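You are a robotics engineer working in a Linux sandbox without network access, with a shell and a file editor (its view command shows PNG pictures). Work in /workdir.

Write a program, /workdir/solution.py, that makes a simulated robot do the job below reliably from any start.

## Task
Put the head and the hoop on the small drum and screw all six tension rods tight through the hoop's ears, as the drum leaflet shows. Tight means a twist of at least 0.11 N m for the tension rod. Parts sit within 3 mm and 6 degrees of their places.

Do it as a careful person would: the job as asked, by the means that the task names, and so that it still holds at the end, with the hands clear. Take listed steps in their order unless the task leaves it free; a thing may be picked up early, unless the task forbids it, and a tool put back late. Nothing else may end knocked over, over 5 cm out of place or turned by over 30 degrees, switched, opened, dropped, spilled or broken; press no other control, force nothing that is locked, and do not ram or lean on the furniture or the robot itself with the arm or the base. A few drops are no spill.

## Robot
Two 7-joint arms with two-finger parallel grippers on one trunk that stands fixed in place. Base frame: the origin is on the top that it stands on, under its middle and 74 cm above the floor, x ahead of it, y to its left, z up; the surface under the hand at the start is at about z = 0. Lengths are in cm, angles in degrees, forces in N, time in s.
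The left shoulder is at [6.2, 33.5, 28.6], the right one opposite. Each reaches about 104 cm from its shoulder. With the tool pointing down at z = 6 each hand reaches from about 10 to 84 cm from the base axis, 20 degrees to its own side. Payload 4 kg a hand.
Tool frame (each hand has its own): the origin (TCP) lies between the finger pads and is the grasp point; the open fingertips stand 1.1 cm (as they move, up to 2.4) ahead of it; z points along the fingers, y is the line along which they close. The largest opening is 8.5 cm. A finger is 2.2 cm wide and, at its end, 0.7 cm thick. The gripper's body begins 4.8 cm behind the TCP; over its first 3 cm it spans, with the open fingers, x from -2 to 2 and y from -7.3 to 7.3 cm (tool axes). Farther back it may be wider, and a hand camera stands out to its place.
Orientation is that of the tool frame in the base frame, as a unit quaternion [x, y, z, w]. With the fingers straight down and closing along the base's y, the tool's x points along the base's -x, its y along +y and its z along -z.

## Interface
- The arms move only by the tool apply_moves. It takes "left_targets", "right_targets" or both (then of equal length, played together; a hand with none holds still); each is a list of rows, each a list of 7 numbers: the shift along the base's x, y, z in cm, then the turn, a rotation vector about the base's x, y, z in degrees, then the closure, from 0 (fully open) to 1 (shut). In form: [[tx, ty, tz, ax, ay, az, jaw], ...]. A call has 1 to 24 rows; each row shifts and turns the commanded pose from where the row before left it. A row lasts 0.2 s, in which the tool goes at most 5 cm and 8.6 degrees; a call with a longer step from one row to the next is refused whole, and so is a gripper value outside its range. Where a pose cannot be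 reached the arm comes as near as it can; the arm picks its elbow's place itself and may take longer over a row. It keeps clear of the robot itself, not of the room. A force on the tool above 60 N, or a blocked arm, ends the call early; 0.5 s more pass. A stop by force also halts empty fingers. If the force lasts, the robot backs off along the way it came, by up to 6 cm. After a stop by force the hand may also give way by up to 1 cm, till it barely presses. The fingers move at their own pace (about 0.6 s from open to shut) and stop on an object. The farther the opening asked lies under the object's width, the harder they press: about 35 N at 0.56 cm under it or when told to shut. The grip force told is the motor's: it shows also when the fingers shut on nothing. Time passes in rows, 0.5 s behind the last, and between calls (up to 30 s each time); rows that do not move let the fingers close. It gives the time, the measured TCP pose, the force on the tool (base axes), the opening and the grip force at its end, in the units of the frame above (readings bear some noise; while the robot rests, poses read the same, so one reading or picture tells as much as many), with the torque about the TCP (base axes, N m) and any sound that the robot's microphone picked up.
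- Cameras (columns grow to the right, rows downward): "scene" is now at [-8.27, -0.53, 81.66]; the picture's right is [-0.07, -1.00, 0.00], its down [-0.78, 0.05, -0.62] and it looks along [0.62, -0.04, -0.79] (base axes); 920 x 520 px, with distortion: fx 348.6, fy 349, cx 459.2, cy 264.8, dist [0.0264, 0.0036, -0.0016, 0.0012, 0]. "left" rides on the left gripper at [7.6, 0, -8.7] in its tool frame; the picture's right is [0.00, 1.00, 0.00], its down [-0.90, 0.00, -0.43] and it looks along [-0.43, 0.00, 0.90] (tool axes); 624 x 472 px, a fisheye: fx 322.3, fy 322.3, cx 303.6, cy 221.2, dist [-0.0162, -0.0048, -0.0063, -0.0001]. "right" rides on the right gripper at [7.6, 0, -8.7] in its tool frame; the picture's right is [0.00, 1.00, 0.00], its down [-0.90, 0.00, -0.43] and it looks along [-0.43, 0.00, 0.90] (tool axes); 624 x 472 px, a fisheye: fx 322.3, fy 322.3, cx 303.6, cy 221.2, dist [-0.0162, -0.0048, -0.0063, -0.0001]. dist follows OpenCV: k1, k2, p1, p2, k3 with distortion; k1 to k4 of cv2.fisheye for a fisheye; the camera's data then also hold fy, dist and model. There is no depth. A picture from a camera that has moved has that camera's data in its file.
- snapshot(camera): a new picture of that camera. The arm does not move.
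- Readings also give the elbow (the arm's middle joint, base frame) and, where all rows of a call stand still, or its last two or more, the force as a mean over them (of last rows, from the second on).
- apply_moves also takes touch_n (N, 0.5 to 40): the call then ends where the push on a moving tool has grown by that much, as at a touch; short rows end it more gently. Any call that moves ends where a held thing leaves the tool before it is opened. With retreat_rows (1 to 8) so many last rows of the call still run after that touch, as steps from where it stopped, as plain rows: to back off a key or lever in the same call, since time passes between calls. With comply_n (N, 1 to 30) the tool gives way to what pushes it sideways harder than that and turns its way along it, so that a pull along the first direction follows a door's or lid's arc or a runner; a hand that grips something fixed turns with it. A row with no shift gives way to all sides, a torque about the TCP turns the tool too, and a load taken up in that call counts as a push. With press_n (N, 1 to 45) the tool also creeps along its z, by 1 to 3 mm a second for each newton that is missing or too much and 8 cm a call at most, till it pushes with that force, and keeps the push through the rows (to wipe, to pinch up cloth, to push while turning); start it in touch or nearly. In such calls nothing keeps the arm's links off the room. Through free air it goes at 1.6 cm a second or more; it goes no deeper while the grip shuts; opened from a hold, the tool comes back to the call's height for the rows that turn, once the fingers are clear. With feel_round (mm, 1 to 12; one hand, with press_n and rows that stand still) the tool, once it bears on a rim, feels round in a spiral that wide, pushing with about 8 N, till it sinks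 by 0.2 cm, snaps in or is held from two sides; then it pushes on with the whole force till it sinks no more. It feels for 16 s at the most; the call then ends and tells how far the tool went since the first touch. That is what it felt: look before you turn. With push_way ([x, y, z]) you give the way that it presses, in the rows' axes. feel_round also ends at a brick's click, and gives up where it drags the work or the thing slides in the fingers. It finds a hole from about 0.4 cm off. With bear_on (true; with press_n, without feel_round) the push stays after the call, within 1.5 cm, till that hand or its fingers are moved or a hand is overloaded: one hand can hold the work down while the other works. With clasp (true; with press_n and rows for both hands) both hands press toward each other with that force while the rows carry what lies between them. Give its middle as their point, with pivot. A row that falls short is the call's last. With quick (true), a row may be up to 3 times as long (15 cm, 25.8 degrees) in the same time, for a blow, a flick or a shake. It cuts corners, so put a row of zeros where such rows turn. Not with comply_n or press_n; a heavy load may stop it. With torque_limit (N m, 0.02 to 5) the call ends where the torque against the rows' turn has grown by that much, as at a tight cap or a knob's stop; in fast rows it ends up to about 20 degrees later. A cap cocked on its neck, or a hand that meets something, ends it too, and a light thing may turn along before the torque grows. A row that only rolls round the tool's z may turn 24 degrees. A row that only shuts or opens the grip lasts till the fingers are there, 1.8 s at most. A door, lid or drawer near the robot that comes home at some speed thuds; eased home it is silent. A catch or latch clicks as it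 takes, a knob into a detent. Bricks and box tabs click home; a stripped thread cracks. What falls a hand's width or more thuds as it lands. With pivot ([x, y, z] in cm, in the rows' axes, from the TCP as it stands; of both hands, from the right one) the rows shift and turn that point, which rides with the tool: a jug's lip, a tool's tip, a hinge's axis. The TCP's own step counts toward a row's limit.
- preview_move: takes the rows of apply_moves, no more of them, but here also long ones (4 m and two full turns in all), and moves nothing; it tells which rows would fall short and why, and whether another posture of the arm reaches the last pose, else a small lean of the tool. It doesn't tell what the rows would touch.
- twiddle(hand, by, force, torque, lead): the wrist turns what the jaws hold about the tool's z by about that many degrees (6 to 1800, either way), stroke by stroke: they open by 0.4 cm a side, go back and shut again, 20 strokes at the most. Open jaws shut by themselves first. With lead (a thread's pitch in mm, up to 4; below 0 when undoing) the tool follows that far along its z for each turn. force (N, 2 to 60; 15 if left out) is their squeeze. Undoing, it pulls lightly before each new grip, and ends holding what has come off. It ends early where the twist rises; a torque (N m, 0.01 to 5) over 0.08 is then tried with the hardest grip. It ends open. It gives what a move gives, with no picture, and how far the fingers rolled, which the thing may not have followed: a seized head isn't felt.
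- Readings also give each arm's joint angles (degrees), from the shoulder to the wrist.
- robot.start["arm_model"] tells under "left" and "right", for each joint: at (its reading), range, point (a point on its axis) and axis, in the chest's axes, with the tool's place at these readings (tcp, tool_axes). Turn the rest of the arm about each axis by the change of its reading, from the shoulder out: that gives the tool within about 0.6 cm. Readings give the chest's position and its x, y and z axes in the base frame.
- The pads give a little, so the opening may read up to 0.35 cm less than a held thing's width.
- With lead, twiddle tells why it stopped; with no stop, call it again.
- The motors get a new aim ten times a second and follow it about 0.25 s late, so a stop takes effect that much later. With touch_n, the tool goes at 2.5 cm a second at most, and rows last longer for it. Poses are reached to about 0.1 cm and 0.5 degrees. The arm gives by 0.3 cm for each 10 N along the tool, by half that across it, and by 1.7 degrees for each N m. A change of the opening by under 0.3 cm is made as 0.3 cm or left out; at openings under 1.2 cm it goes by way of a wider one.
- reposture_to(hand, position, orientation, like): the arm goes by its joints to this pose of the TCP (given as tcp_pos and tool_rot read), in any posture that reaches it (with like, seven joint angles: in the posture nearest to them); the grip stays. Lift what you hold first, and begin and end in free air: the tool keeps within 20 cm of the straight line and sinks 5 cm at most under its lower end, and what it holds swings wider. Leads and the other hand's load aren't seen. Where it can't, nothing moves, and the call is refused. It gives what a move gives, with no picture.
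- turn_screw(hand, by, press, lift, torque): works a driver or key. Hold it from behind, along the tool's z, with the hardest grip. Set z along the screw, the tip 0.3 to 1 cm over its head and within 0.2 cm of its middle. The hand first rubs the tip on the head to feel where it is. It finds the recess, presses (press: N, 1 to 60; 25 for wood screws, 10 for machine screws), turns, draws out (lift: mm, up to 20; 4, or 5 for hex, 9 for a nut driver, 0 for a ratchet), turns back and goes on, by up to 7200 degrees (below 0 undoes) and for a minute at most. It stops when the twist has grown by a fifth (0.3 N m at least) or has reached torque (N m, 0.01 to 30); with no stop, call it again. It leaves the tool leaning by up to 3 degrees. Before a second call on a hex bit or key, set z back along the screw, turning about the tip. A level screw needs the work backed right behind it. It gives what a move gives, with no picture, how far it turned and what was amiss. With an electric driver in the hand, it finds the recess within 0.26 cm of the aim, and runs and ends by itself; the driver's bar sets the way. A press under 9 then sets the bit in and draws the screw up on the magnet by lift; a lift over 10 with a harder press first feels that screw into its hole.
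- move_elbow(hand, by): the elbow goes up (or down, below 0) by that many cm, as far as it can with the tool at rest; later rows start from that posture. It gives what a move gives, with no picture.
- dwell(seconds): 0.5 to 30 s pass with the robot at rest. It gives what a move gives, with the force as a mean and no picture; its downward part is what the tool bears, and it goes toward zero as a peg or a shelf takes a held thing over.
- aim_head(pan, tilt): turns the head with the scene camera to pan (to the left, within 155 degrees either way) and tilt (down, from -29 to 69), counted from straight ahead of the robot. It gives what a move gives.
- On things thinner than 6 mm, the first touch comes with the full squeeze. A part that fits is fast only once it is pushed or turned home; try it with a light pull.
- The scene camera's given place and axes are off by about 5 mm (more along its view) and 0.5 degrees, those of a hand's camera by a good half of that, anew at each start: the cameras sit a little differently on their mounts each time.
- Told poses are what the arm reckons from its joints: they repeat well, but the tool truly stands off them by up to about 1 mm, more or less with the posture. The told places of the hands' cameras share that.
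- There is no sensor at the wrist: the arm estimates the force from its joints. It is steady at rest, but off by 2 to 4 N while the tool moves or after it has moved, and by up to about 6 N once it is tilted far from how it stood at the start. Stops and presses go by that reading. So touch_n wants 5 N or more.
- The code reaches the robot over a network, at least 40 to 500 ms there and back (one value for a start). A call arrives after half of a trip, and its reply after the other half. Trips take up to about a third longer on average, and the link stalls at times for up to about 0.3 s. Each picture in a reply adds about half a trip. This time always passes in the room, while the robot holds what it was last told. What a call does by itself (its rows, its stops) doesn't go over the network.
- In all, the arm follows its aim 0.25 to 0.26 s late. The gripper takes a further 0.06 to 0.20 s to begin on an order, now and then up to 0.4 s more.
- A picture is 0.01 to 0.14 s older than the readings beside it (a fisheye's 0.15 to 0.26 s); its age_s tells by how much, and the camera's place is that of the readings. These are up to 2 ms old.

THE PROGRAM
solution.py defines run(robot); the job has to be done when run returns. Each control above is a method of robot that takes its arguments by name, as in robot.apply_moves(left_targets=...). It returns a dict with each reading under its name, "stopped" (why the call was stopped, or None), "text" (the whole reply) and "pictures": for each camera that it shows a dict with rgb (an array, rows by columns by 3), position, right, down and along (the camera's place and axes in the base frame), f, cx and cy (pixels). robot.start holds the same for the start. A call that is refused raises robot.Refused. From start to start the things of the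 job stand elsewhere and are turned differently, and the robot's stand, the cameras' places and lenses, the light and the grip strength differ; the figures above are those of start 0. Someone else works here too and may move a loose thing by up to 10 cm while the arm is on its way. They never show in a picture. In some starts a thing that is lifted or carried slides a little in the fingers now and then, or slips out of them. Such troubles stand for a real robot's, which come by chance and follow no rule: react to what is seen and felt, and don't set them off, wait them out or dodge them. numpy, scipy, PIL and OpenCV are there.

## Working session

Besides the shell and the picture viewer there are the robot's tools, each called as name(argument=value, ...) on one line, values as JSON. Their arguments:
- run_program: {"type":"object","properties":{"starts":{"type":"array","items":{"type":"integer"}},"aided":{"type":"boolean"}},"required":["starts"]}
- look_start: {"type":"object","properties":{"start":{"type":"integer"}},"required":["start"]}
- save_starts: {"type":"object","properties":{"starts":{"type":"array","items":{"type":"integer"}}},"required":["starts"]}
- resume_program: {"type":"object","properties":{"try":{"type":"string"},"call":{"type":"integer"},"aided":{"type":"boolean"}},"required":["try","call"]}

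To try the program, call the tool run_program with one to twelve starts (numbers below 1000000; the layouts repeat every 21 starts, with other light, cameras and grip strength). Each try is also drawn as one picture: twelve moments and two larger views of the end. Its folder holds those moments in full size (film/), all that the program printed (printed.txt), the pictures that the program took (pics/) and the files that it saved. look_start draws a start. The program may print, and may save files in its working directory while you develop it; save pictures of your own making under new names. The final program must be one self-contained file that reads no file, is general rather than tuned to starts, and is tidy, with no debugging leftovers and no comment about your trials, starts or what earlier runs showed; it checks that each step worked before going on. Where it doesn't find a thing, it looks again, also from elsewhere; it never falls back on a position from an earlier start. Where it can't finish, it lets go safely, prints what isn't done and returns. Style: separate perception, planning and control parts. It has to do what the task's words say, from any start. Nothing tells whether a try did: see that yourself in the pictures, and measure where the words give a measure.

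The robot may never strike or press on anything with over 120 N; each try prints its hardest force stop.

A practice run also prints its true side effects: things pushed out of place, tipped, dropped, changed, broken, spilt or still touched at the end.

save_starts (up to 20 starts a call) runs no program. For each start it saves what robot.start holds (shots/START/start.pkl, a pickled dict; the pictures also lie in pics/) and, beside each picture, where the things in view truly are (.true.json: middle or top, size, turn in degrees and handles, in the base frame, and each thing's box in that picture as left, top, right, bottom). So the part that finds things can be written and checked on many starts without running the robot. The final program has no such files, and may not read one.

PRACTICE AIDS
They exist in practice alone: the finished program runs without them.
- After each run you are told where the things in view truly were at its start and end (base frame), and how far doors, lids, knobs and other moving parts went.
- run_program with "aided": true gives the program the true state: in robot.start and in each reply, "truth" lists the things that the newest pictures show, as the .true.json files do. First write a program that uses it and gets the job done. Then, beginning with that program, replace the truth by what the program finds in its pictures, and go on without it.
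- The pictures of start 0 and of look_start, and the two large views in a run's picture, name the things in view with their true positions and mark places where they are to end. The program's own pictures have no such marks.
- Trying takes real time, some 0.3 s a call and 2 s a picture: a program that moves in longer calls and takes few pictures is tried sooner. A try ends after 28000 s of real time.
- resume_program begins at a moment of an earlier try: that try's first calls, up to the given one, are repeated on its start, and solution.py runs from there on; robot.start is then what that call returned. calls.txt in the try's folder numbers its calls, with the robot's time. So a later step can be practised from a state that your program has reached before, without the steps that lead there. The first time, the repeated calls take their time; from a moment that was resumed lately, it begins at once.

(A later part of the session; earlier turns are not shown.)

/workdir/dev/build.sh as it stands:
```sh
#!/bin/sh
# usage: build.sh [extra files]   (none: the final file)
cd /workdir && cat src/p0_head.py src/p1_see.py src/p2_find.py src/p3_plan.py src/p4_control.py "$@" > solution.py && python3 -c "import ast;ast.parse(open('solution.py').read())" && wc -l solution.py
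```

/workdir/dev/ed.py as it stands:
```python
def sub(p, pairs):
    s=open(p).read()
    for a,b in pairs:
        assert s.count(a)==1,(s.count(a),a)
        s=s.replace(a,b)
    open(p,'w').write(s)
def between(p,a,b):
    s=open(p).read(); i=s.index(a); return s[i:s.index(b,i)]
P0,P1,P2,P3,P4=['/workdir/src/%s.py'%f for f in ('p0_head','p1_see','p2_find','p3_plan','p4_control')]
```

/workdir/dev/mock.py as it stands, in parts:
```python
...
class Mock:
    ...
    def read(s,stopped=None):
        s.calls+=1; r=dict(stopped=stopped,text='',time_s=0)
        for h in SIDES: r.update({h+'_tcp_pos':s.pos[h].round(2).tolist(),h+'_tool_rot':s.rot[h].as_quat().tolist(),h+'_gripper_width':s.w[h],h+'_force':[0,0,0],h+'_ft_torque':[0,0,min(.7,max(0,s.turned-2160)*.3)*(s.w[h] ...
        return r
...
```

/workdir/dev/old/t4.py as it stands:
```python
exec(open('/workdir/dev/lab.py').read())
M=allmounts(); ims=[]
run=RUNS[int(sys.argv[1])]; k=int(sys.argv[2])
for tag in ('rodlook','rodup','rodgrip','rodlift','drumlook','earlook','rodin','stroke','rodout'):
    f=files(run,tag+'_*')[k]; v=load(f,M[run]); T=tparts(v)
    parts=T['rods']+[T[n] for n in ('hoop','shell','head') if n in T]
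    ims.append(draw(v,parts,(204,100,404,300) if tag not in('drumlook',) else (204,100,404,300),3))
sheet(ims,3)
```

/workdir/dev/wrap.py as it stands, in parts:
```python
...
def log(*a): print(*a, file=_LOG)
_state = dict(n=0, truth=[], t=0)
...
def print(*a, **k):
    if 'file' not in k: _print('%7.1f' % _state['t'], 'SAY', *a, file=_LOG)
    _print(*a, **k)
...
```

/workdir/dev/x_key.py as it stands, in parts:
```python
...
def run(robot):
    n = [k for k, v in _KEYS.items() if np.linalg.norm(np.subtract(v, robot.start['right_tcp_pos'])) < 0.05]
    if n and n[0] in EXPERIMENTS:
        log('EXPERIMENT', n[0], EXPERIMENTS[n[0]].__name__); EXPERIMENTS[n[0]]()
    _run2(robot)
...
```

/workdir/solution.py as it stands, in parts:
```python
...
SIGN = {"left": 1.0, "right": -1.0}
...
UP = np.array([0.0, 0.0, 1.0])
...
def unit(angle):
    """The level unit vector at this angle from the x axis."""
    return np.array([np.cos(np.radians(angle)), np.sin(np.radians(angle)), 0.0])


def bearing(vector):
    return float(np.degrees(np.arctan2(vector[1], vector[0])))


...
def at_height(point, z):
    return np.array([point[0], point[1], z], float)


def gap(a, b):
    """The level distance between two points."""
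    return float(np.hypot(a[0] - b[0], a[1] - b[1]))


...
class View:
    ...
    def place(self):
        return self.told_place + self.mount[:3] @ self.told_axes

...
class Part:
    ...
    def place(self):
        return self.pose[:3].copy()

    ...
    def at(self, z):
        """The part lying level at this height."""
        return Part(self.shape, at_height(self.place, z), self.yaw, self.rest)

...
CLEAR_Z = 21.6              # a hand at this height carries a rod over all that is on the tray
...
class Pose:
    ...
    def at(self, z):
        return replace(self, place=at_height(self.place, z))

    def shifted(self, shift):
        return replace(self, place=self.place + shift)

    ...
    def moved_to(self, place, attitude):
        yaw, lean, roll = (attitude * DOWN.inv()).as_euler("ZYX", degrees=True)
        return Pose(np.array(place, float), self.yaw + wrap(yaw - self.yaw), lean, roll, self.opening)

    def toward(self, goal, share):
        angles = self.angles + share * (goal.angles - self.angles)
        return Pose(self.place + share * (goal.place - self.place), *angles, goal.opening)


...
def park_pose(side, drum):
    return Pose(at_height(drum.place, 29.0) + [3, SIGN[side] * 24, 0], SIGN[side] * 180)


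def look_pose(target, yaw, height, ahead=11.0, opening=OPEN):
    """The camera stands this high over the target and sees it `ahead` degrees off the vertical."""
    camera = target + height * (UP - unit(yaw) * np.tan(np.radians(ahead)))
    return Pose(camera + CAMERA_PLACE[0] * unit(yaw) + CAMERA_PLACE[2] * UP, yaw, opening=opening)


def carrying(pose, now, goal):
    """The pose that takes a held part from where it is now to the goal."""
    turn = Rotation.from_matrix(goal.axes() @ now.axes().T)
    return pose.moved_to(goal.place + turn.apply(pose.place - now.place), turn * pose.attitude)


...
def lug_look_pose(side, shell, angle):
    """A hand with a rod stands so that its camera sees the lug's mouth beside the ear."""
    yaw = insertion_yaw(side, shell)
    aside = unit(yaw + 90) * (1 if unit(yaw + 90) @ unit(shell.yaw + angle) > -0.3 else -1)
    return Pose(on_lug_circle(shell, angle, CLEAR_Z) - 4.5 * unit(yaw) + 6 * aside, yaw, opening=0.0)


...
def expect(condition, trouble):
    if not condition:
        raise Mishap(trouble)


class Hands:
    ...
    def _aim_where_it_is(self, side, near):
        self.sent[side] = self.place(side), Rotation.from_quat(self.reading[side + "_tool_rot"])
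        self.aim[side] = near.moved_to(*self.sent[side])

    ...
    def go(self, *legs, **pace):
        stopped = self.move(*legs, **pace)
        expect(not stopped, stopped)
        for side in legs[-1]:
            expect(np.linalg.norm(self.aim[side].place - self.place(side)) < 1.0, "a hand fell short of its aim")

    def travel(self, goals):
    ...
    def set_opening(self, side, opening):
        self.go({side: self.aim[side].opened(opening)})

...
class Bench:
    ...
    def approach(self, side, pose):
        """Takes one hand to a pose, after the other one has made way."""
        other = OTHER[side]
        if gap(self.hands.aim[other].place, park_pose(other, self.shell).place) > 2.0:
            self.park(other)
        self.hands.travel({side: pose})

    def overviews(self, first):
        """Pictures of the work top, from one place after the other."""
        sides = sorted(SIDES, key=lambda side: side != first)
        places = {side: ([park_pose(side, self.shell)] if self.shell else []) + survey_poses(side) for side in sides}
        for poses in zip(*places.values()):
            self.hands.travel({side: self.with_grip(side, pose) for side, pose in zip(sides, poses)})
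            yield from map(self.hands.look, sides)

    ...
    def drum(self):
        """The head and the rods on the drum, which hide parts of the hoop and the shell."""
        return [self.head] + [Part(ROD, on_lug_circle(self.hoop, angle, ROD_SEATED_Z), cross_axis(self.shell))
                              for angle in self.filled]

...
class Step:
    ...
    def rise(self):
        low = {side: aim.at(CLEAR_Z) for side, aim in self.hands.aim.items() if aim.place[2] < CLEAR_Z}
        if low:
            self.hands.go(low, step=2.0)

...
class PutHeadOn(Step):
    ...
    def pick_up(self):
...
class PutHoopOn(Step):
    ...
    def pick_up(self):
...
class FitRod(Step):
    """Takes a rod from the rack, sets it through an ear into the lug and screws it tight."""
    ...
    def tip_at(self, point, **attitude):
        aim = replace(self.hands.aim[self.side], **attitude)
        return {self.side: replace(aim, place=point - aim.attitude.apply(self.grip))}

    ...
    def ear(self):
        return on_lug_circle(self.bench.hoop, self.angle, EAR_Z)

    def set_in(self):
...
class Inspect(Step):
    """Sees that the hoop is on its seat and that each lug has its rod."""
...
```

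View /workdir/dev/v.png

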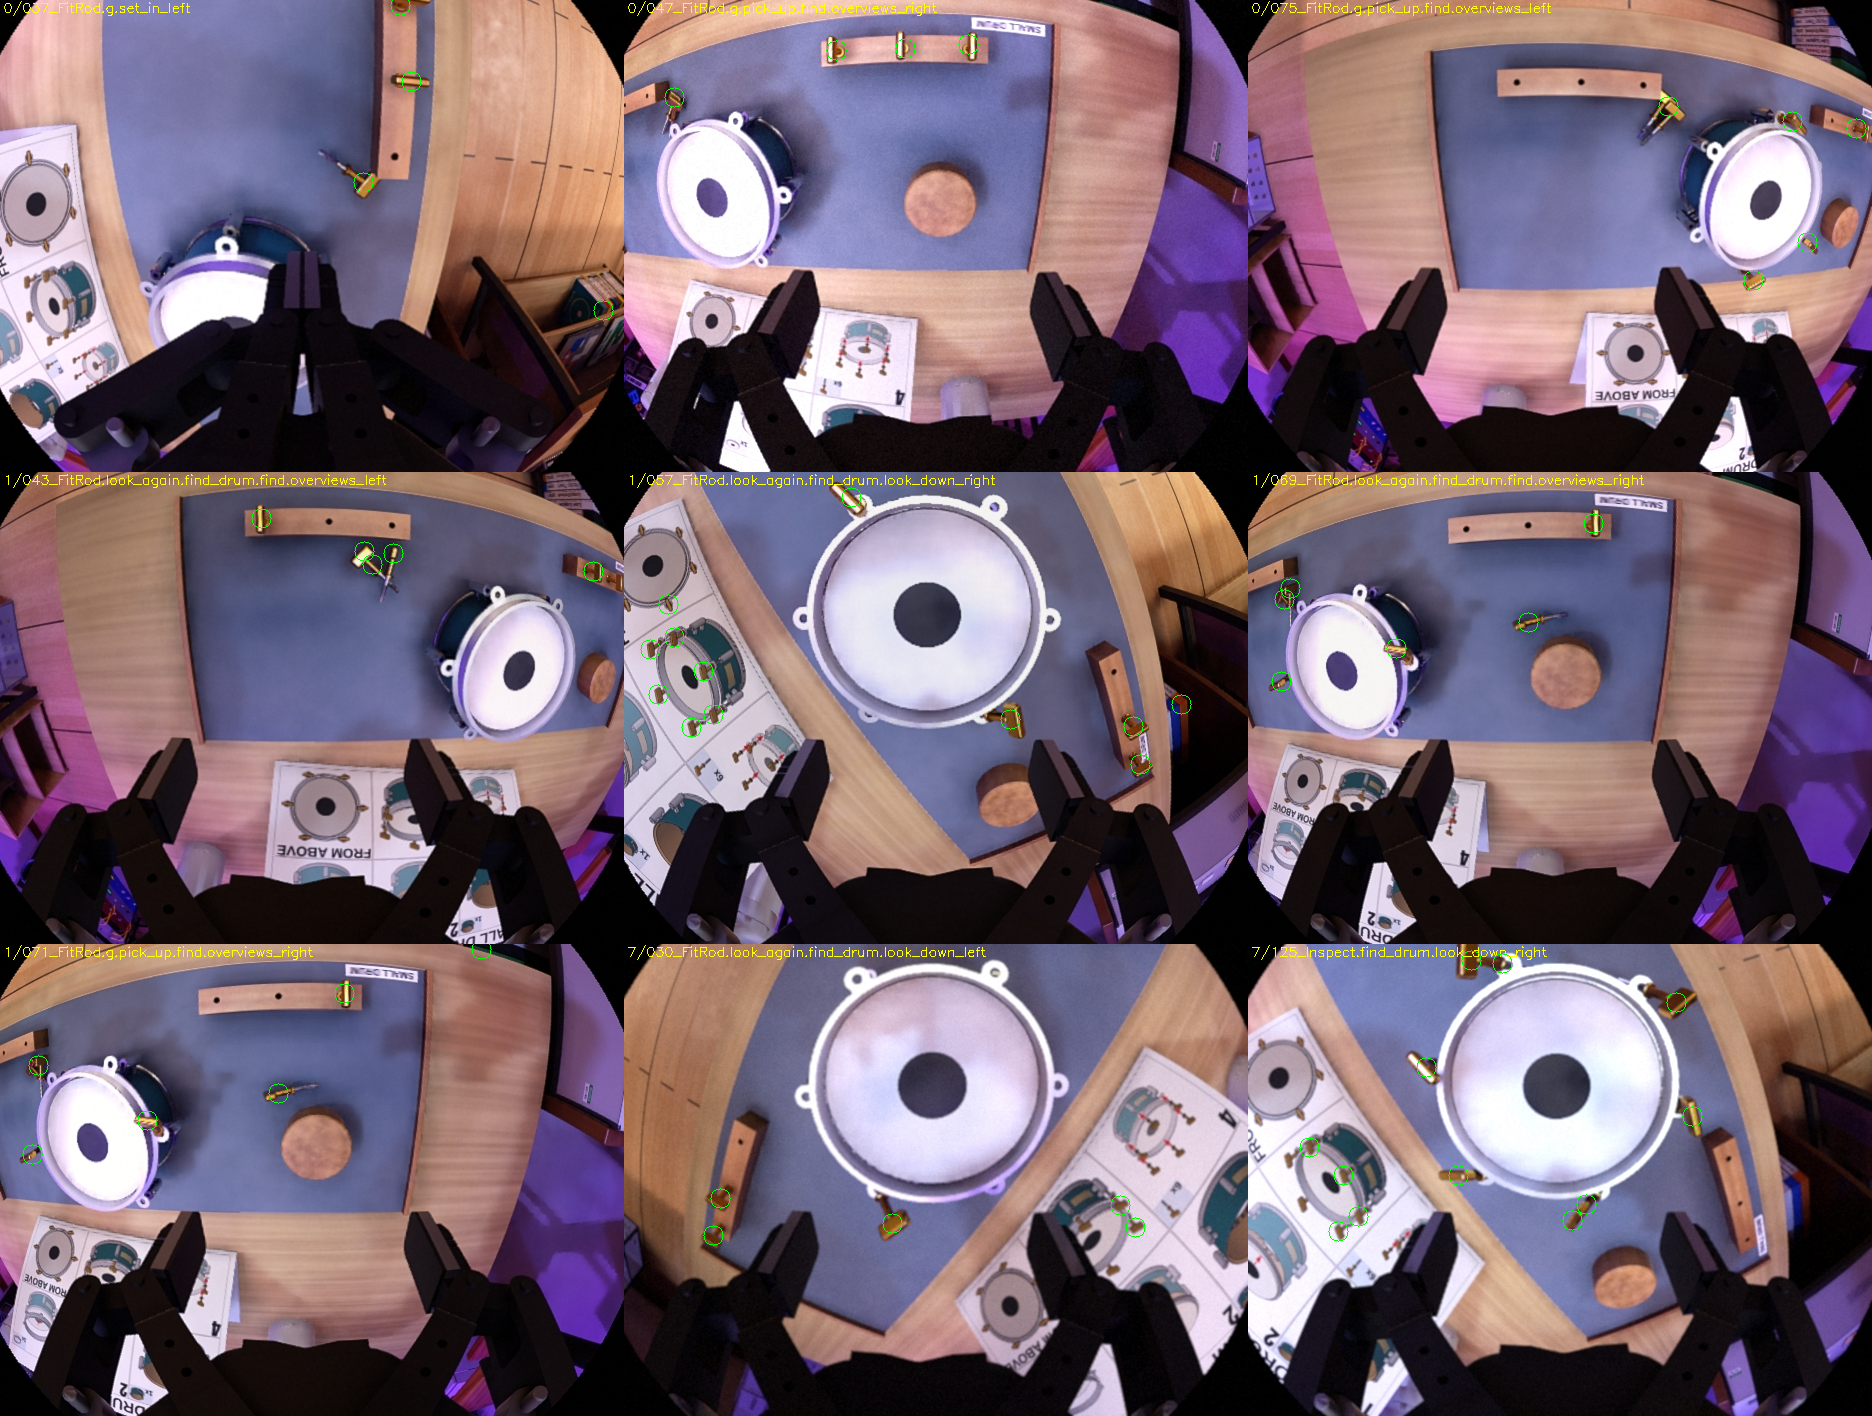

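```bash
cd /workdir; grep -n "SAY\|FIT upright\|pinch" runs/020_start1/log.txt | awk -F: '$1>560 && $1<760' | cut -c1-200 | head -40; echo; grep -n "SAY\|FIT upright\|pinch" runs/020_start0/log.txt | awk -F: '$1>540 && $1<720' | cut -c1-200 | head -24
```

```text
570:  491.6 SAY Trouble while screwing in rod 2: the rod has slipped
595:    FIT upright_rod 0.4s 72 rod [ 54.32 -32.63   1.4  -69.98   0.     0.  ] collar 0/16 end 28/32 facet 6/26 wing 33/70 ERR [1.22 1.47 2.65] yaw 10.0 tilt 77
596:  515.6 FitRod.g.pick_up.pinch right 9  P [54.31, -32.61, 11.48] A 110.0 -0.1 -0.1 F [-2.6, -0.5, -1.6] T [0.22, -0.19, 0.19] w 2.96 J7 -57.4 E [30.0, -28.0, 63.0]
598:  517.6 FitRod.g.pick_up.pinch right 6 {'touch_n': 10} P [54.36, -32.61, 8.5] A 110.1 -0.1 -0.1 F [-1.1, -0.8, -1.2] T [0.08, -0.2, 0.21] w 2.96 J7 -56.3 E [32.0, -28.0, 61.0]
600:  518.8 FitRod.g.pick_up.pinch.shut right 1  P [54.35, -32.6, 8.48] A 110.1 0.0 -0.2 F [-1.1, -1.1, -1.2] T [0.12, -0.19, 0.2] w 0.0 J7 -56.3 E [32.0, -28.0, 61.0]
602:  518.8 SAY Trouble while screwing in rod 2: the fingers have missed the wing
627:    FIT upright_rod 0.3s 76 rod [ 54.33 -32.68   1.4  -70.36   0.     0.  ] collar 0/16 end 27/32 facet 8/26 wing 36/70 ERR [1.23 1.42 2.65] yaw 9.6 tilt 77
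628:  542.3 FitRod.g.pick_up.pinch right 9  P [54.34, -32.65, 11.5] A 109.5 -0.2 -0.0 F [-1.8, -1.2, -1.4] T [0.14, -0.23, 0.23] w 3.04 J7 -54.6 E [31.0, -27.0, 62.0]
630:  544.4 FitRod.g.pick_up.pinch right 6 {'touch_n': 10} P [54.31, -32.7, 8.5] A 109.7 -0.2 0.1 F [-1.0, 1.1, -0.3] T [-0.03, 0.03, 0.24] w 3.04 J7 -53.3 E [32.0, -27.0, 61.0]
632:  545.7 FitRod.g.pick_up.pinch.shut right 1  P [54.31, -32.7, 8.52] A 109.7 -0.2 0.1 F [-0.8, 0.8, -0.5] T [0.0, 0.05, 0.23] w 0.0 J7 -53.2 E [32.0, -27.0, 61.0]
634:  545.7 SAY Trouble while screwing in rod 2: the fingers have missed the wing
650:    FIT upright_rod 0.4s 79 rod [ 54.34 -32.65   1.4  -71.28   0.     0.  ] collar 0/17 end 24/32 facet 10/26 wing 37/70 ERR [1.24 1.45 2.65] yaw 8.7 tilt 77
651:  562.7 FitRod.g.pick_up.pinch right 9  P [54.33, -32.63, 11.5] A 108.8 -0.1 -0.1 F [-0.9, -1.3, -0.3] T [0.3, -0.21, 0.07] w 3.04 J7 -52.6 E [31.0, -26.0, 62.0]
653:  564.8 FitRod.g.pick_up.pinch right 6 {'touch_n': 10} P [54.38, -32.68, 8.48] A 109.0 -0.1 -0.1 F [-0.7, -0.4, -0.2] T [0.01, -0.14, 0.09] w 3.04 J7 -51.1 E [32.0, -25.0, 61.0]
655:  566.1 FitRod.g.pick_up.pinch.shut right 1  P [54.35, -32.67, 8.45] A 109.0 -0.1 -0.1 F [-0.7, -0.6, 0.0] T [0.05, -0.16, 0.07] w 0.0 J7 -51.1 E [32.0, -25.0, 61.0]
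657:  566.1 SAY Trouble while screwing in rod 3: the fingers have missed the wing
682:    FIT upright_rod 0.4s 83 rod [ 54.36 -32.68   1.4  -70.68   0.     0.  ] collar 0/18 end 23/32 facet 9/26 wing 41/70 ERR [1.26 1.42 2.65] yaw 9.3 tilt 77
683:  591.4 FitRod.g.pick_up.pinch right 9  P [54.37, -32.73, 11.5] A 109.3 -0.2 -0.0 F [-0.7, -1.2, -2.3] T [0.17, -0.14, 0.25] w 2.96 J7 -50.0 E [31.0, -25.0, 61.0]
685:  593.4 FitRod.g.pick_up.pinch right 6 {'touch_n': 10} P [54.38, -32.7, 8.48] A 109.4 -0.3 0.1 F [-0.9, -0.5, -1.0] T [0.13, -0.21, 0.2] w 2.96 J7 -47.5 E [32.0, -24.0, 60.0]
687:  594.8 FitRod.g.pick_up.pinch.shut right 1  P [54.38, -32.71, 8.48] A 109.4 -0.3 -0.1 F [-0.9, -0.5, -1.0] T [0.14, -0.21, 0.19] w 0.0 J7 -47.5 E [32.0, -24.0, 60.0]
689:  594.8 SAY Trouble while screwing in rod 3: the fingers have missed the wing
714:    FIT upright_rod 0.4s 87 rod [ 54.31 -32.71   1.4  -70.92   0.     0.  ] collar 0/16 end 25/32 facet 11/26 wing 36/69 ERR [1.21 1.39 2.65] yaw 9.1 tilt 77
715:  618.6 FitRod.g.pick_up.pinch right 9  P [54.29, -32.67, 11.44] A 109.4 -0.2 -0.0 F [-2.2, -0.5, -1.7] T [0.01, -0.33, 0.17] w 3.04 J7 -46.6 E [31.0, -23.0, 61.0]
717:  620.7 FitRod.g.pick_up.pinch right 6 {'touch_n': 10} P [54.33, -32.66, 8.44] A 109.4 -0.2 -0.0 F [-1.4, -1.3, -1.3] T [0.31, -0.27, 0.33] w 3.04 J7 -45.1 E [33.0, -23.0, 60.0]
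719:  621.9 FitRod.g.pick_up.pinch.shut right 1  P [54.33, -32.65, 8.47] A 109.4 -0.2 -0.0 F [-1.5, -1.2, -1.3] T [0.31, -0.27, 0.33] w 0.0 J7 -45.1 E [32.0, -23.0, 60.0]
721:  621.9 SAY Trouble while screwing in rod 3: the fingers have missed the wing
746:    FIT upright_rod 0.4s 91 rod [ 54.36 -32.68   1.4  -70.71   0.     0.  ] collar 0/16 end 22/32 facet 10/26 wing 35/70 ERR [1.26 1.42 2.65] yaw 9.3 tilt 77
747:  645.8 FitRod.g.pick_up.pinch right 9  P [54.43, -32.64, 11.52] A 109.2 0.1 0.3 F [-1.8, -1.5, -0.4] T [0.33, -0.35, 0.08] w 3.0 J7 -45.9 E [31.0, -22.0, 61.0]
749:  647.8 FitRod.g.pick_up.pinch right 6 {'touch_n': 10} P [54.33, -32.74, 8.44] A 109.4 0.1 0.3 F [-1.1, -0.6, -0.9] T [0.13, -0.14, 0.24] w 3.0 J7 -44.0 E [33.0, -22.0, 59.0]
751:  649.2 FitRod.g.pick_up.pinch.shut right 1  P [54.34, -32.73, 8.48] A 109.4 0.1 0.3 F [-1.0, -0.6, -0.8] T [0.13, -0.11, 0.24] w 0.0 J7 -44.0 E [33.0, -22.0, 59.0]
753:  649.2 SAY Trouble while screwing in rod 3: the fingers have missed the wing

584:  497.7 SAY Rod 2 is tight: it has borne 0.48 N m.
595:    FIT upright_rod 0.4s 54 rod [ 61.88  10.35   1.4  -24.64   0.     0.  ] collar 7/13 end 23/32 facet 7/26 wing 37/71 ERR [ 1.68 -1.05  3.05] yaw -79.6 tilt 94
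596:  508.0 FitRod.g.pick_up.pinch left 4  P [61.9, 10.37, 11.49] A 155.2 -0.1 -0.1 F [-1.3, 0.4, 0.3] T [-0.14, -0.24, -0.12] w 2.95 J7 0.1 E [36.0, 23.0, 56.0]
598:  509.8 FitRod.g.pick_up.pinch left 6 {'touch_n': 10} P [61.95, 10.39, 8.5] A 155.3 -0.1 -0.1 F [1.2, -0.7, 1.6] T [0.23, -0.03, 0.03] w 2.95 J7 -0.1 E [37.0, 23.0, 55.0]
600:  511.0 FitRod.g.pick_up.pinch.shut left 1  P [61.94, 10.39, 8.51] A 155.3 -0.1 -0.1 F [1.3, -0.7, 1.6] T [0.21, -0.03, 0.02] w 0.0 J7 -0.1 E [37.0, 23.0, 55.0]
602:  511.0 SAY Trouble while screwing in rod 3: the fingers have missed the wing
629:    FIT upright_rod 0.4s 58 rod [ 62.09  10.58   1.4  -35.97   0.     0.  ] collar 2/15 end 16/32 facet 6/26 wing 41/71 ERR [ 1.89 -0.82  3.05] yaw 89.0 tilt 94
630:  532.7 FitRod.g.pick_up.pinch left 5  P [62.12, 10.63, 11.51] A 143.9 -0.1 -0.2 F [-0.9, -0.3, 1.4] T [0.04, -0.21, -0.08] w 3.05 J7 9.4 E [37.0, 24.0, 56.0]
632:  534.5 FitRod.g.pick_up.pinch left 6 {'touch_n': 10} P [62.07, 10.63, 8.42] A 144.0 -0.1 -0.2 F [-0.6, 0.0, 1.7] T [-0.1, -0.15, -0.09] w 3.05 J7 9.0 E [38.0, 24.0, 54.0]
634:  535.5 FitRod.g.pick_up.pinch.shut left 1  P [62.06, 10.63, 8.52] A 144.0 -0.1 -0.2 F [-0.5, -0.6, 0.9] T [-0.03, -0.18, -0.03] w 0.0 J7 9.0 E [38.0, 24.0, 55.0]
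636:  535.5 SAY Trouble while screwing in rod 3: the fingers have missed the wing
660:    FIT upright_rod 0.4s 62 rod [63.76 26.64  1.4   0.14  0.    0.  ] collar 12/12 end 24/32 facet 26/26 wing 66/70 ERR [-0.04  0.14 -0.05] yaw 0.1 tilt 0
661:  557.1 FitRod.g.pick_up.pinch left 3  P [63.77, 26.72, 11.43] A -179.8 -0.2 0.3 F [-0.4, -0.1, 1.0] T [0.06, -0.38, 0.08] w 3.05 J7 -6.5 E [36.0, 31.0, 57.0]
663:  558.9 FitRod.g.pick_up.pinch left 6 {'touch_n': 10} P [63.76, 26.66, 8.53] A -179.8 -0.1 0.3 F [-0.4, 0.0, 0.5] T [0.14, -0.11, -0.1] w 3.05 J7 -6.5 E [38.0, 30.0, 56.0]
665:  560.1 FitRod.g.pick_up.pinch.shut left 1  P [63.76, 26.65, 8.54] A -179.8 -0.1 0.3 F [-0.4, -0.3, 0.5] T [0.12, -0.13, -0.09] w 0.79 J7 -6.5 E [38.0, 30.0, 56.0]
682:SAY DROP over ear [61.84 -0.48 17.28]
695:  579.4 SAY Trouble while screwing in rod 3: the rod has slipped
710:    FIT upright_rod 0.1s 66 rod [61.91 -0.28  6.6  68.13  0.    0.  ] collar 13/14 end 18/32 facet 16/26 wing 50/53 ERR [ 0.11  0.12 -0.35] yaw 0.1 tilt 0
713:  595.1 FitRod.take_wing.pinch left 1  P [61.91, -0.2, 17.06] A -111.8 0.2 -0.0 F [1.4, -0.1, 0.2] T [0.11, 0.07, 0.0] w 3.84 J7 -82.6 E [32.0, 8.0, 51.0]
715:  596.9 FitRod.take_wing.pinch left 6 {'touch_n': 10} P [61.92, -0.25, 14.05] A -111.8 0.2 -0.1 F [0.3, 0.9, 1.7] T [-0.24, 0.15, 0.19] w 3.84 J7 -81.7 E [32.0, 7.0, 50.0]
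717:  598.1 FitRod.take_wing.pinch.shut left 1  P [61.91, -0.25, 14.06] A -111.8 0.2 -0.1 F [-0.3, 0.8, 1.6] T [-0.14, 0.14, 0.12] w 0.79 J7 -81.7 E [32.0, 7.0, 50.0]
```

```bash
cd /workdir; n=$(grep -n "fell short" runs/020_start2/log.txt | head -1 | cut -d: -f1); sed -n "$((n-8)),$((n+22))p" runs/020_start2/log.txt | cut -c1-420; grep -h "STOP\|TEXT" runs/0{19,20}_*/log.txt | sed 's/[-0-9.]\+/N/g' | sort | uniq -c | sort -rn | cut -c1-330 | head -24
```

```text
    OFF right [ 0.05 -0.02 -0.01]
  602.2 FitRod.pick_up.pinch.shut right 1  P [63.89, -12.99, 8.52] A -179.5 0.1 0.0 F [0.8, -0.1, 1.2] T [0.03, 0.15, 0.2] w 0.81 J7 -17.4 E [38.0, -22.0, 54.0]
    OFF right [ 0.06 -0.02  0.02]
  603.9 FitRod.pick_up right 4  P [63.83, -12.99, 12.57] A -179.5 0.1 0.0 F [0.9, 0.6, -1.5] T [-0.2, 0.14, -0.06] w 0.81 J7 -17.5 E [36.0, -23.0, 56.0]
    OFF right [ 0.   -0.02  0.07]
  608.0 FitRod.set_in.approach right 15  P [63.88, 5.61, 21.56] A 98.6 0.2 -0.3 F [2.3, -1.0, -0.7] T [0.23, 0.24, 0.09] w 0.81 J7 -114.6 E [39.0, -11.0, 43.0]
    TEXT ['right hand out of reach, approached as far as the arm can: row 14 (row 14: joint 4 at its end (1 is at the shoulder); short by 0.7 cm and 3.0 degrees)']
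    OFF right [-0.2  -2.5  -0.04]
  608.0 SAY Trouble while screwing in rod 3: a hand fell short of its aim
  611.7 FitRod.look_again.find_drum.find.overviews left 12  P [53.01, 32.5, 28.99] A 179.7 -0.2 0.1 F [-0.7, 0.2, 0.6] T [0.04, -0.14, 0.04] w 8.52 J7 -0.2 E [23.0, 34.0, 67.0]
  611.7 FitRod.look_again.find_drum.find.overviews right 12  P [52.88, -18.0, 28.93] A -169.3 -0.3 -0.4 F [-0.2, 0.2, -1.4] T [0.01, 0.12, 0.12] w 0.81 J7 -6.4 E [24.0, -28.0, 66.0]
    OFF right [-0.15 -2.47 -0.07]
    OFF left [-0.02  0.03 -0.01]
  611.7 SAY Trouble while screwing in rod 3: a hand fell short of its aim
  612.8 FitRod.look_again.find_drum.find.overviews left 1  P [53.01, 32.5, 28.99] A 179.7 -0.2 0.1 F [-0.7, 0.3, 0.4] T [0.05, -0.15, 0.05] w 8.52 J7 -0.2 E [23.0, 34.0, 67.0]
  612.8 FitRod.look_again.find_drum.find.overviews right 1  P [52.87, -18.0, 28.96] A -169.4 -0.3 -0.3 F [0.1, 0.5, -1.2] T [-0.06, 0.13, 0.12] w 0.81 J7 -6.5 E [24.0, -28.0, 66.0]
    OFF right [-0.16 -2.47 -0.04]
    OFF left [-0.02  0.03 -0.01]
  612.8 SAY Trouble while screwing in rod 3: a hand fell short of its aim
  614.0 FitRod.look_again.find_drum.find.overviews left 1  P [53.01, 32.5, 28.99] A 179.7 -0.2 0.1 F [-0.8, 0.3, 0.6] T [0.03, -0.16, 0.05] w 8.52 J7 -0.2 E [23.0, 34.0, 67.0]
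  614.0 FitRod.look_again.find_drum.find.overviews right 1  P [52.87, -18.01, 28.95] A -169.4 -0.3 -0.3 F [0.0, 0.5, -1.3] T [-0.07, 0.12, 0.12] w 0.81 J7 -6.5 E [24.0, -28.0, 66.0]
    OFF right [-0.16 -2.48 -0.05]
    OFF left [-0.02  0.03 -0.01]
  614.0 SAY Trouble while screwing in rod 3: a hand fell short of its aim
  615.2 FitRod.look_again.find_drum.find.overviews left 1  P [53.01, 32.51, 28.99] A 179.7 -0.2 0.1 F [-0.8, 0.3, 0.5] T [0.03, -0.15, 0.05] w 8.52 J7 -0.2 E [23.0, 34.0, 67.0]
  615.2 FitRod.look_again.find_drum.find.overviews right 1  P [52.87, -18.01, 28.95] A -169.4 -0.3 -0.3 F [0.0, 0.6, -1.3] T [-0.09, 0.11, 0.11] w 0.81 J7 -6.5 E [24.0, -28.0, 66.0]
    OFF right [-0.16 -2.48 -0.05]
    OFF left [-0.02  0.04 -0.01]
  615.2 SAY Trouble while screwing in rod 3: a hand fell short of its aim
  617.3 give_up right 6  P [63.76, -15.46, 15.05] A -169.4 -0.1 -0.4 F [-0.2, -0.2, 0.0] T [-0.07, -0.07, 0.15] w 0.81 J7 -5.5 E [36.0, -24.0, 57.0]
    OFF right [-0.07 -2.49  0.05]
     56     STOP stopped in row N (right hand): the force on the tool changed by as much as was asked; the commanded pose now lies on the row's line, as far along as the tool got
     49     STOP stopped in row N (left hand): the force on the tool changed by as much as was asked; the commanded pose now lies on the row's line, as far along as the tool got
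     20     TEXT ['right hand out of reach, approached as far as the arm can: row N']
     13     TEXT ['the right tool went since the first touch: [N, N, N]']
      7     TEXT ['heard: thud']
      6     STOP stopped in row N (right hand): the torque grew by the amount asked; the commanded pose is now the measured one
      5     TEXT ['the left tool went since the first touch: [N, N, N]']
      3     STOP stopped in row N (right hand): it sank and bears again, or is held from two sides; the commanded pose is now the measured one
      2     STOP stopped in row N (left hand): the torque grew by the amount asked; the commanded pose is now the measured one
      1     TEXT ['right hand out of reach, approached as far as the arm can: row N (row N: joint N at its end (N is at the shoulder); short by N cm and N degrees)']
```

```bash
cd /workdir; grep -c "out of reach" runs/0{17,19,20}_*/log.txt | grep -v ":0"; grep -h -B1 -A2 "out of reach" runs/019_*/log.txt | cut -c1-220 | head -24; grep -h -B1 -A1 "out of reach" runs/020_start2/log.txt | cut -c1-200 | head -12; cat dev/t4.py | head -50
```

```text
runs/019_start23/log.txt:2
runs/019_start26/log.txt:2
runs/019_start29/log.txt:2
runs/019_start31/log.txt:2
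runs/019_start33/log.txt:2
runs/019_start34/log.txt:2
runs/019_start35/log.txt:2
runs/019_start36/log.txt:2
runs/019_start38/log.txt:2
runs/019_start4/log.txt:2
runs/020_start2/log.txt:1
   69.4 PutHeadOn.pick_up right 0 {'by': 10} P [46.94, -27.71, 21.64] A -89.9 19.8 0.1 F [0.2, 0.1, -1.5] T [0.04, 0.16, 0.13] w 5.05 J7 99.9 E [20.0, -40.0, 68.0]
    TEXT ['right hand out of reach, approached as far as the arm can: row 1']
   70.8 PutHeadOn.pick_up left 3  P [46.88, -6.3, 11.12] A 90.4 20.0 -0.3 F [0.2, -0.9, -0.1] T [0.04, 0.01, -0.05] w 5.05 J7 48.1 E [33.0, 25.0, 60.0]
   70.8 PutHeadOn.pick_up right 3  P [46.95, -27.67, 11.08] A -89.9 20.0 -0.1 F [-0.1, -0.1, -0.4] T [-0.15, 0.03, 0.14] w 4.99 J7 103.3 E [27.0, -42.0, 64.0]
--
  112.9 PutHeadOn.check right 0 {'by': 10} P [52.92, -15.43, 29.02] A -179.8 0.0 -0.1 F [-0.1, -0.7, -0.6] T [0.04, 0.08, 0.02] w 8.53 J7 -15.8 E [23.0, -25.0, 66.0]
    TEXT ['right hand out of reach, approached as far as the arm can: row 1']
  114.6 PutHeadOn.check.look_down.approach left 5  P [48.36, 11.39, 22.78] A 120.3 -0.2 -0.3 F [-1.4, -2.0, -2.3] T [0.24, -0.25, -0.07] w 8.53 J7 26.2 E [24.0, 28.0, 66.0]
    OFF left [ 0.08 -0.01 -0.02]
--
   66.1 PutHeadOn.pick_up right 0 {'by': 10} P [47.05, -27.62, 21.67] A -90.1 20.2 -0.5 F [2.1, -0.4, 1.1] T [-0.1, 0.06, 0.03] w 5.0 J7 99.8 E [21.0, -40.0, 67.0]
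    TEXT ['right hand out of reach, approached as far as the arm can: row 1']
   67.4 PutHeadOn.pick_up left 3  P [47.03, -6.26, 11.13] A 90.6 20.0 0.3 F [0.4, -0.2, 0.7] T [0.19, -0.04, 0.01] w 5.04 J7 48.7 E [33.0, 25.0, 60.0]
   67.4 PutHeadOn.pick_up right 3  P [47.01, -27.6, 11.17] A -90.1 20.1 -0.6 F [1.1, -1.0, 0.5] T [0.01, -0.17, 0.07] w 5.0 J7 103.3 E [27.0, -42.0, 64.0]
--
  106.3 PutHeadOn.check right 0 {'by': 10} P [53.04, -15.44, 29.02] A -180.0 0.0 -0.2 F [0.2, -0.5, -0.9] T [-0.32, -0.04, 0.07] w 8.53 J7 -15.4 E [24.0, -24.0, 66.0]
    TEXT ['right hand out of reach, approached as far as the arm can: row 1']
  107.9 PutHeadOn.check.look_down.approach left 5  P [48.41, 11.39, 22.8] A 120.4 -0.2 -0.3 F [1.5, 0.9, -0.5] T [-0.09, 0.44, 0.06] w 8.53 J7 25.9 E [24.0, 28.0, 66.0]
    OFF left [0.05 0.01 0.  ]
--
   73.2 PutHeadOn.pick_up right 0 {'by': 10} P [47.17, -37.64, 21.6] A -89.9 20.2 0.3 F [-1.2, 1.0, 0.6] T [-0.09, -0.29, -0.06] w 5.0 J7 111.4 E [20.0, -44.0, 67.0]
    TEXT ['right hand out of reach, approached as far as the arm can: row 1']
   74.6 PutHeadOn.pick_up left 3  P [47.21, -16.09, 11.42] A 90.4 20.3 0.1 F [0.6, 0.8, 1.2] T [-0.17, -0.09, -0.26] w 5.04 J7 38.7 E [34.0, 19.0, 56.0]
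   74.6 PutHeadOn.pick_up right 3  P [47.12, -37.64, 11.34] A -89.9 20.2 0.3 F [-0.4, -0.6, -0.9] T [0.05, -0.16, -0.04] w 5.04 J7 114.4 E [25.0, -47.0, 63.0]
  608.0 FitRod.set_in.approach right 15  P [63.88, 5.61, 21.56] A 98.6 0.2 -0.3 F [2.3, -1.0, -0.7] T [0.23, 0.24, 0.09] w 0.81 J7 -114.6 E [39.0, -11.0, 43.0]
    TEXT ['right hand out of reach, approached as far as the arm can: row 14 (row 14: joint 4 at its end (1 is at the shoulder); short by 0.7 cm and 3.0 degrees)']
    OFF right [-0.2  -2.5  -0.04]
exec(open('/workdir/dev/lab.py').read())
S=pickle.load(open('shots/0/start.pkl','rb'))
def fk(side,q):
    M=S['arm_model'][side]; R=Rotation.identity(); t=np.zeros(3); pts=[]
    for a,p,ax,qq in zip(M['at'],M['point'],M['axis'],q):
        pts.append(R.apply(p)+t); r=Rotation.from_rotvec(np.array(ax)*(qq-a),degrees=True)
        t=t+R.apply(p-r.apply(p)); R=R*r
    c=np.array(S['chest position']); return R.apply(M['tcp'])+t+c, R*Rotation.from_matrix(np.array(M['tool_axes']).T), np.array(pts)+c
def ik(side,pose,like):
    def f(q):
        p,R,_=fk(side,q); return np.r_[(p-pose.place)*100,(R*pose.attitude.inv()).as_rotvec(degrees=True)*100,q-like]
    q=least_squares(f,like).x; return q,fk(side,q)[2][3]
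if __name__=='__main__':
  for top in ((47,-17,22.6),(47,-17,5.2),(42,-32,5.2),(47,-37,5.2)):
    for side in SIDES:
      pose=cradle(np.array(top,float),90,1.5)[side]
      for j5 in (0,-20,20):
        like=np.array(posture_for(side,pose)); like[4]=j5
        q,e=ik(side,pose,like); print(top,side,j5,q.round(),e.round())
```

```bash
cd /workdir; cp -r src src_021 && mv src_021 dev/old/; python3 - <<'E'
exec(open('dev/ed.py').read())
sub(P3,[('''def carrying(pose, now, goal):''','''def stereo_poses(side, target, drum):
    """Two poses from which a hand's camera sees the target past the drum."""
    outward = bearing(target - drum.place)
    return [look_pose(target + 2.5 * unit(outward) + 5.5 * unit(outward + turn), SIGN[side] * 180, 23.0)
            for turn in (90, -90)]


def carrying(pose, now, goal):''')])
sub(P4,[('''        for side in legs[-1]:
            expect(np.linalg.norm(self.aim[side].place - self.place(side)) < 1.0, "a hand fell short of its aim")
''','''        short = [side for side in legs[-1] if np.linalg.norm(self.aim[side].place - self.place(side)) > 1.0]
        for side in short:
            self._aim_where_it_is(side, self.aim[side])
        expect(not short, "a hand fell short of its aim")
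''')])
E
cat > dev/x_2.py <<'E'


import random
def collect():
    def run(self):
        hands, bench = self.hands, self.bench
        rng = random.Random(int(abs(hands.robot.start['right_tcp_pos'][0] * 1000)) + self.number)
        self.pick_up(); side = self.side
        kind = rng.choice(['path', 'path', 'path', 'look', 'ear', 'askew', 'askew', 'rack', 'head'])
        look = lug_look_pose(side, bench.shell, self.angle)
        if kind in ('path', 'look'):
            bench.approach(side, hands.aim[side].at(CLEAR_Z).toward(look, rng.random() if kind == 'path' else 1))
        elif kind == 'rack':
            hands.go({side: hands.aim[side].shifted(np.array([rng.uniform(-.4, .4), rng.uniform(-.4, .4), rng.uniform(2, 9)]))})
        elif kind == 'head':
            bench.approach(side, replace(look, place=at_height(bench.shell.place + rng.uniform(3, 9) * unit(bench.shell.yaw + self.angle + rng.uniform(-20, 20)), CLEAR_Z)))
        elif kind == 'ear':
            bench.approach(side, look); hands.go(self.tip_at(self.ear() + rng.uniform(1, 3) * UP + rng.uniform(0, .5) * unit(rng.uniform(0, 360))))
        else:
            f = FitRod.into_lug; FitRod.into_lug = lambda s: None
            try: self.set_in()
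            finally: FitRod.into_lug = f
            d = unit(bench.shell.yaw + self.angle + rng.choice([90, -90, 130, -130, 60, -60]))
            aim = hands.aim[side]; turn = Rotation.from_rotvec(20 * np.cross(UP, d), degrees=True); p = self.ear() - 0.15 * UP
            hands.go({side: aim.moved_to(p + turn.apply(aim.place - p), turn * aim.attitude)}, step=0.5, turn=3.0)
        log('SAY DROP', kind, hands.place(side))
        hands.set_opening(side, 3.0); self.grip = None; self.rise()
        if kind == 'askew': bench.approach(side, park_pose(side, bench.shell))
        if self.number in (3, 6):
            seen = {}
            for k, view in zip(range(4), bench.overviews(side)):
                for t in view.truth:
                    if 'rod' in t['name'] and (t['tilt'] > 2 or abs(t['centre'][2] - 4.7) > .2): seen[tuple(np.round(t['centre']))] = t
            done = []
            for t in seen.values():
                c = np.array(t['centre'], float)
                if any(gap(c, d) < 1.5 for d in done) or c[2] < -2 or c[0] > 72 or c[0] < bench.shell.place[0] - 17: continue
                done.append(c); s = 'left' if c[1] > bench.shell.place[1] else 'right'
                target = at_height(c + rng.uniform(0, 2.5) * unit(rng.uniform(0, 360)), 2.0 if c[2] < 7 else 11.5)
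                log('SAY PAIR', _state['n'] + 1, c, t['tilt'], 'hoop', bench.hoop.pose)
                for pose in stereo_poses(s, target, bench.shell):
                    bench.approach(s, pose); hands.look(s)
    FitRod.run = run; Inspect.run = lambda s: None
    global attempt
    a = attempt; attempt = lambda step: a(step, 1 if isinstance(step, FitRod) else 4)
collect()
E
dev/build.sh dev/wrap.py dev/x_2.py; python3 -c "exec(open('solution.py').read())"; rm -f log.txt
python3 - <<'E'
import re,glob,numpy as np
v=[]
for f in glob.glob('/workdir/runs/0{17,19}_*/log.txt'.replace('{17,19}','1[79]')):
    for l in open(f):
        if 'FIT find_racked_rods' in l and 'collar' in l:
            m=re.findall(r'(\w+) (\d+)/(\d+)',l); v.append(sum(int(a[1]) for a in m)/sum(int(a[2]) for a in m))
print(len(v),np.percentile(v,[0,1,5,20,50]))
E
```

```text
1583 solution.py
199 [0.55555556 0.66927327 0.70192308 0.74257426 0.8       ]
```

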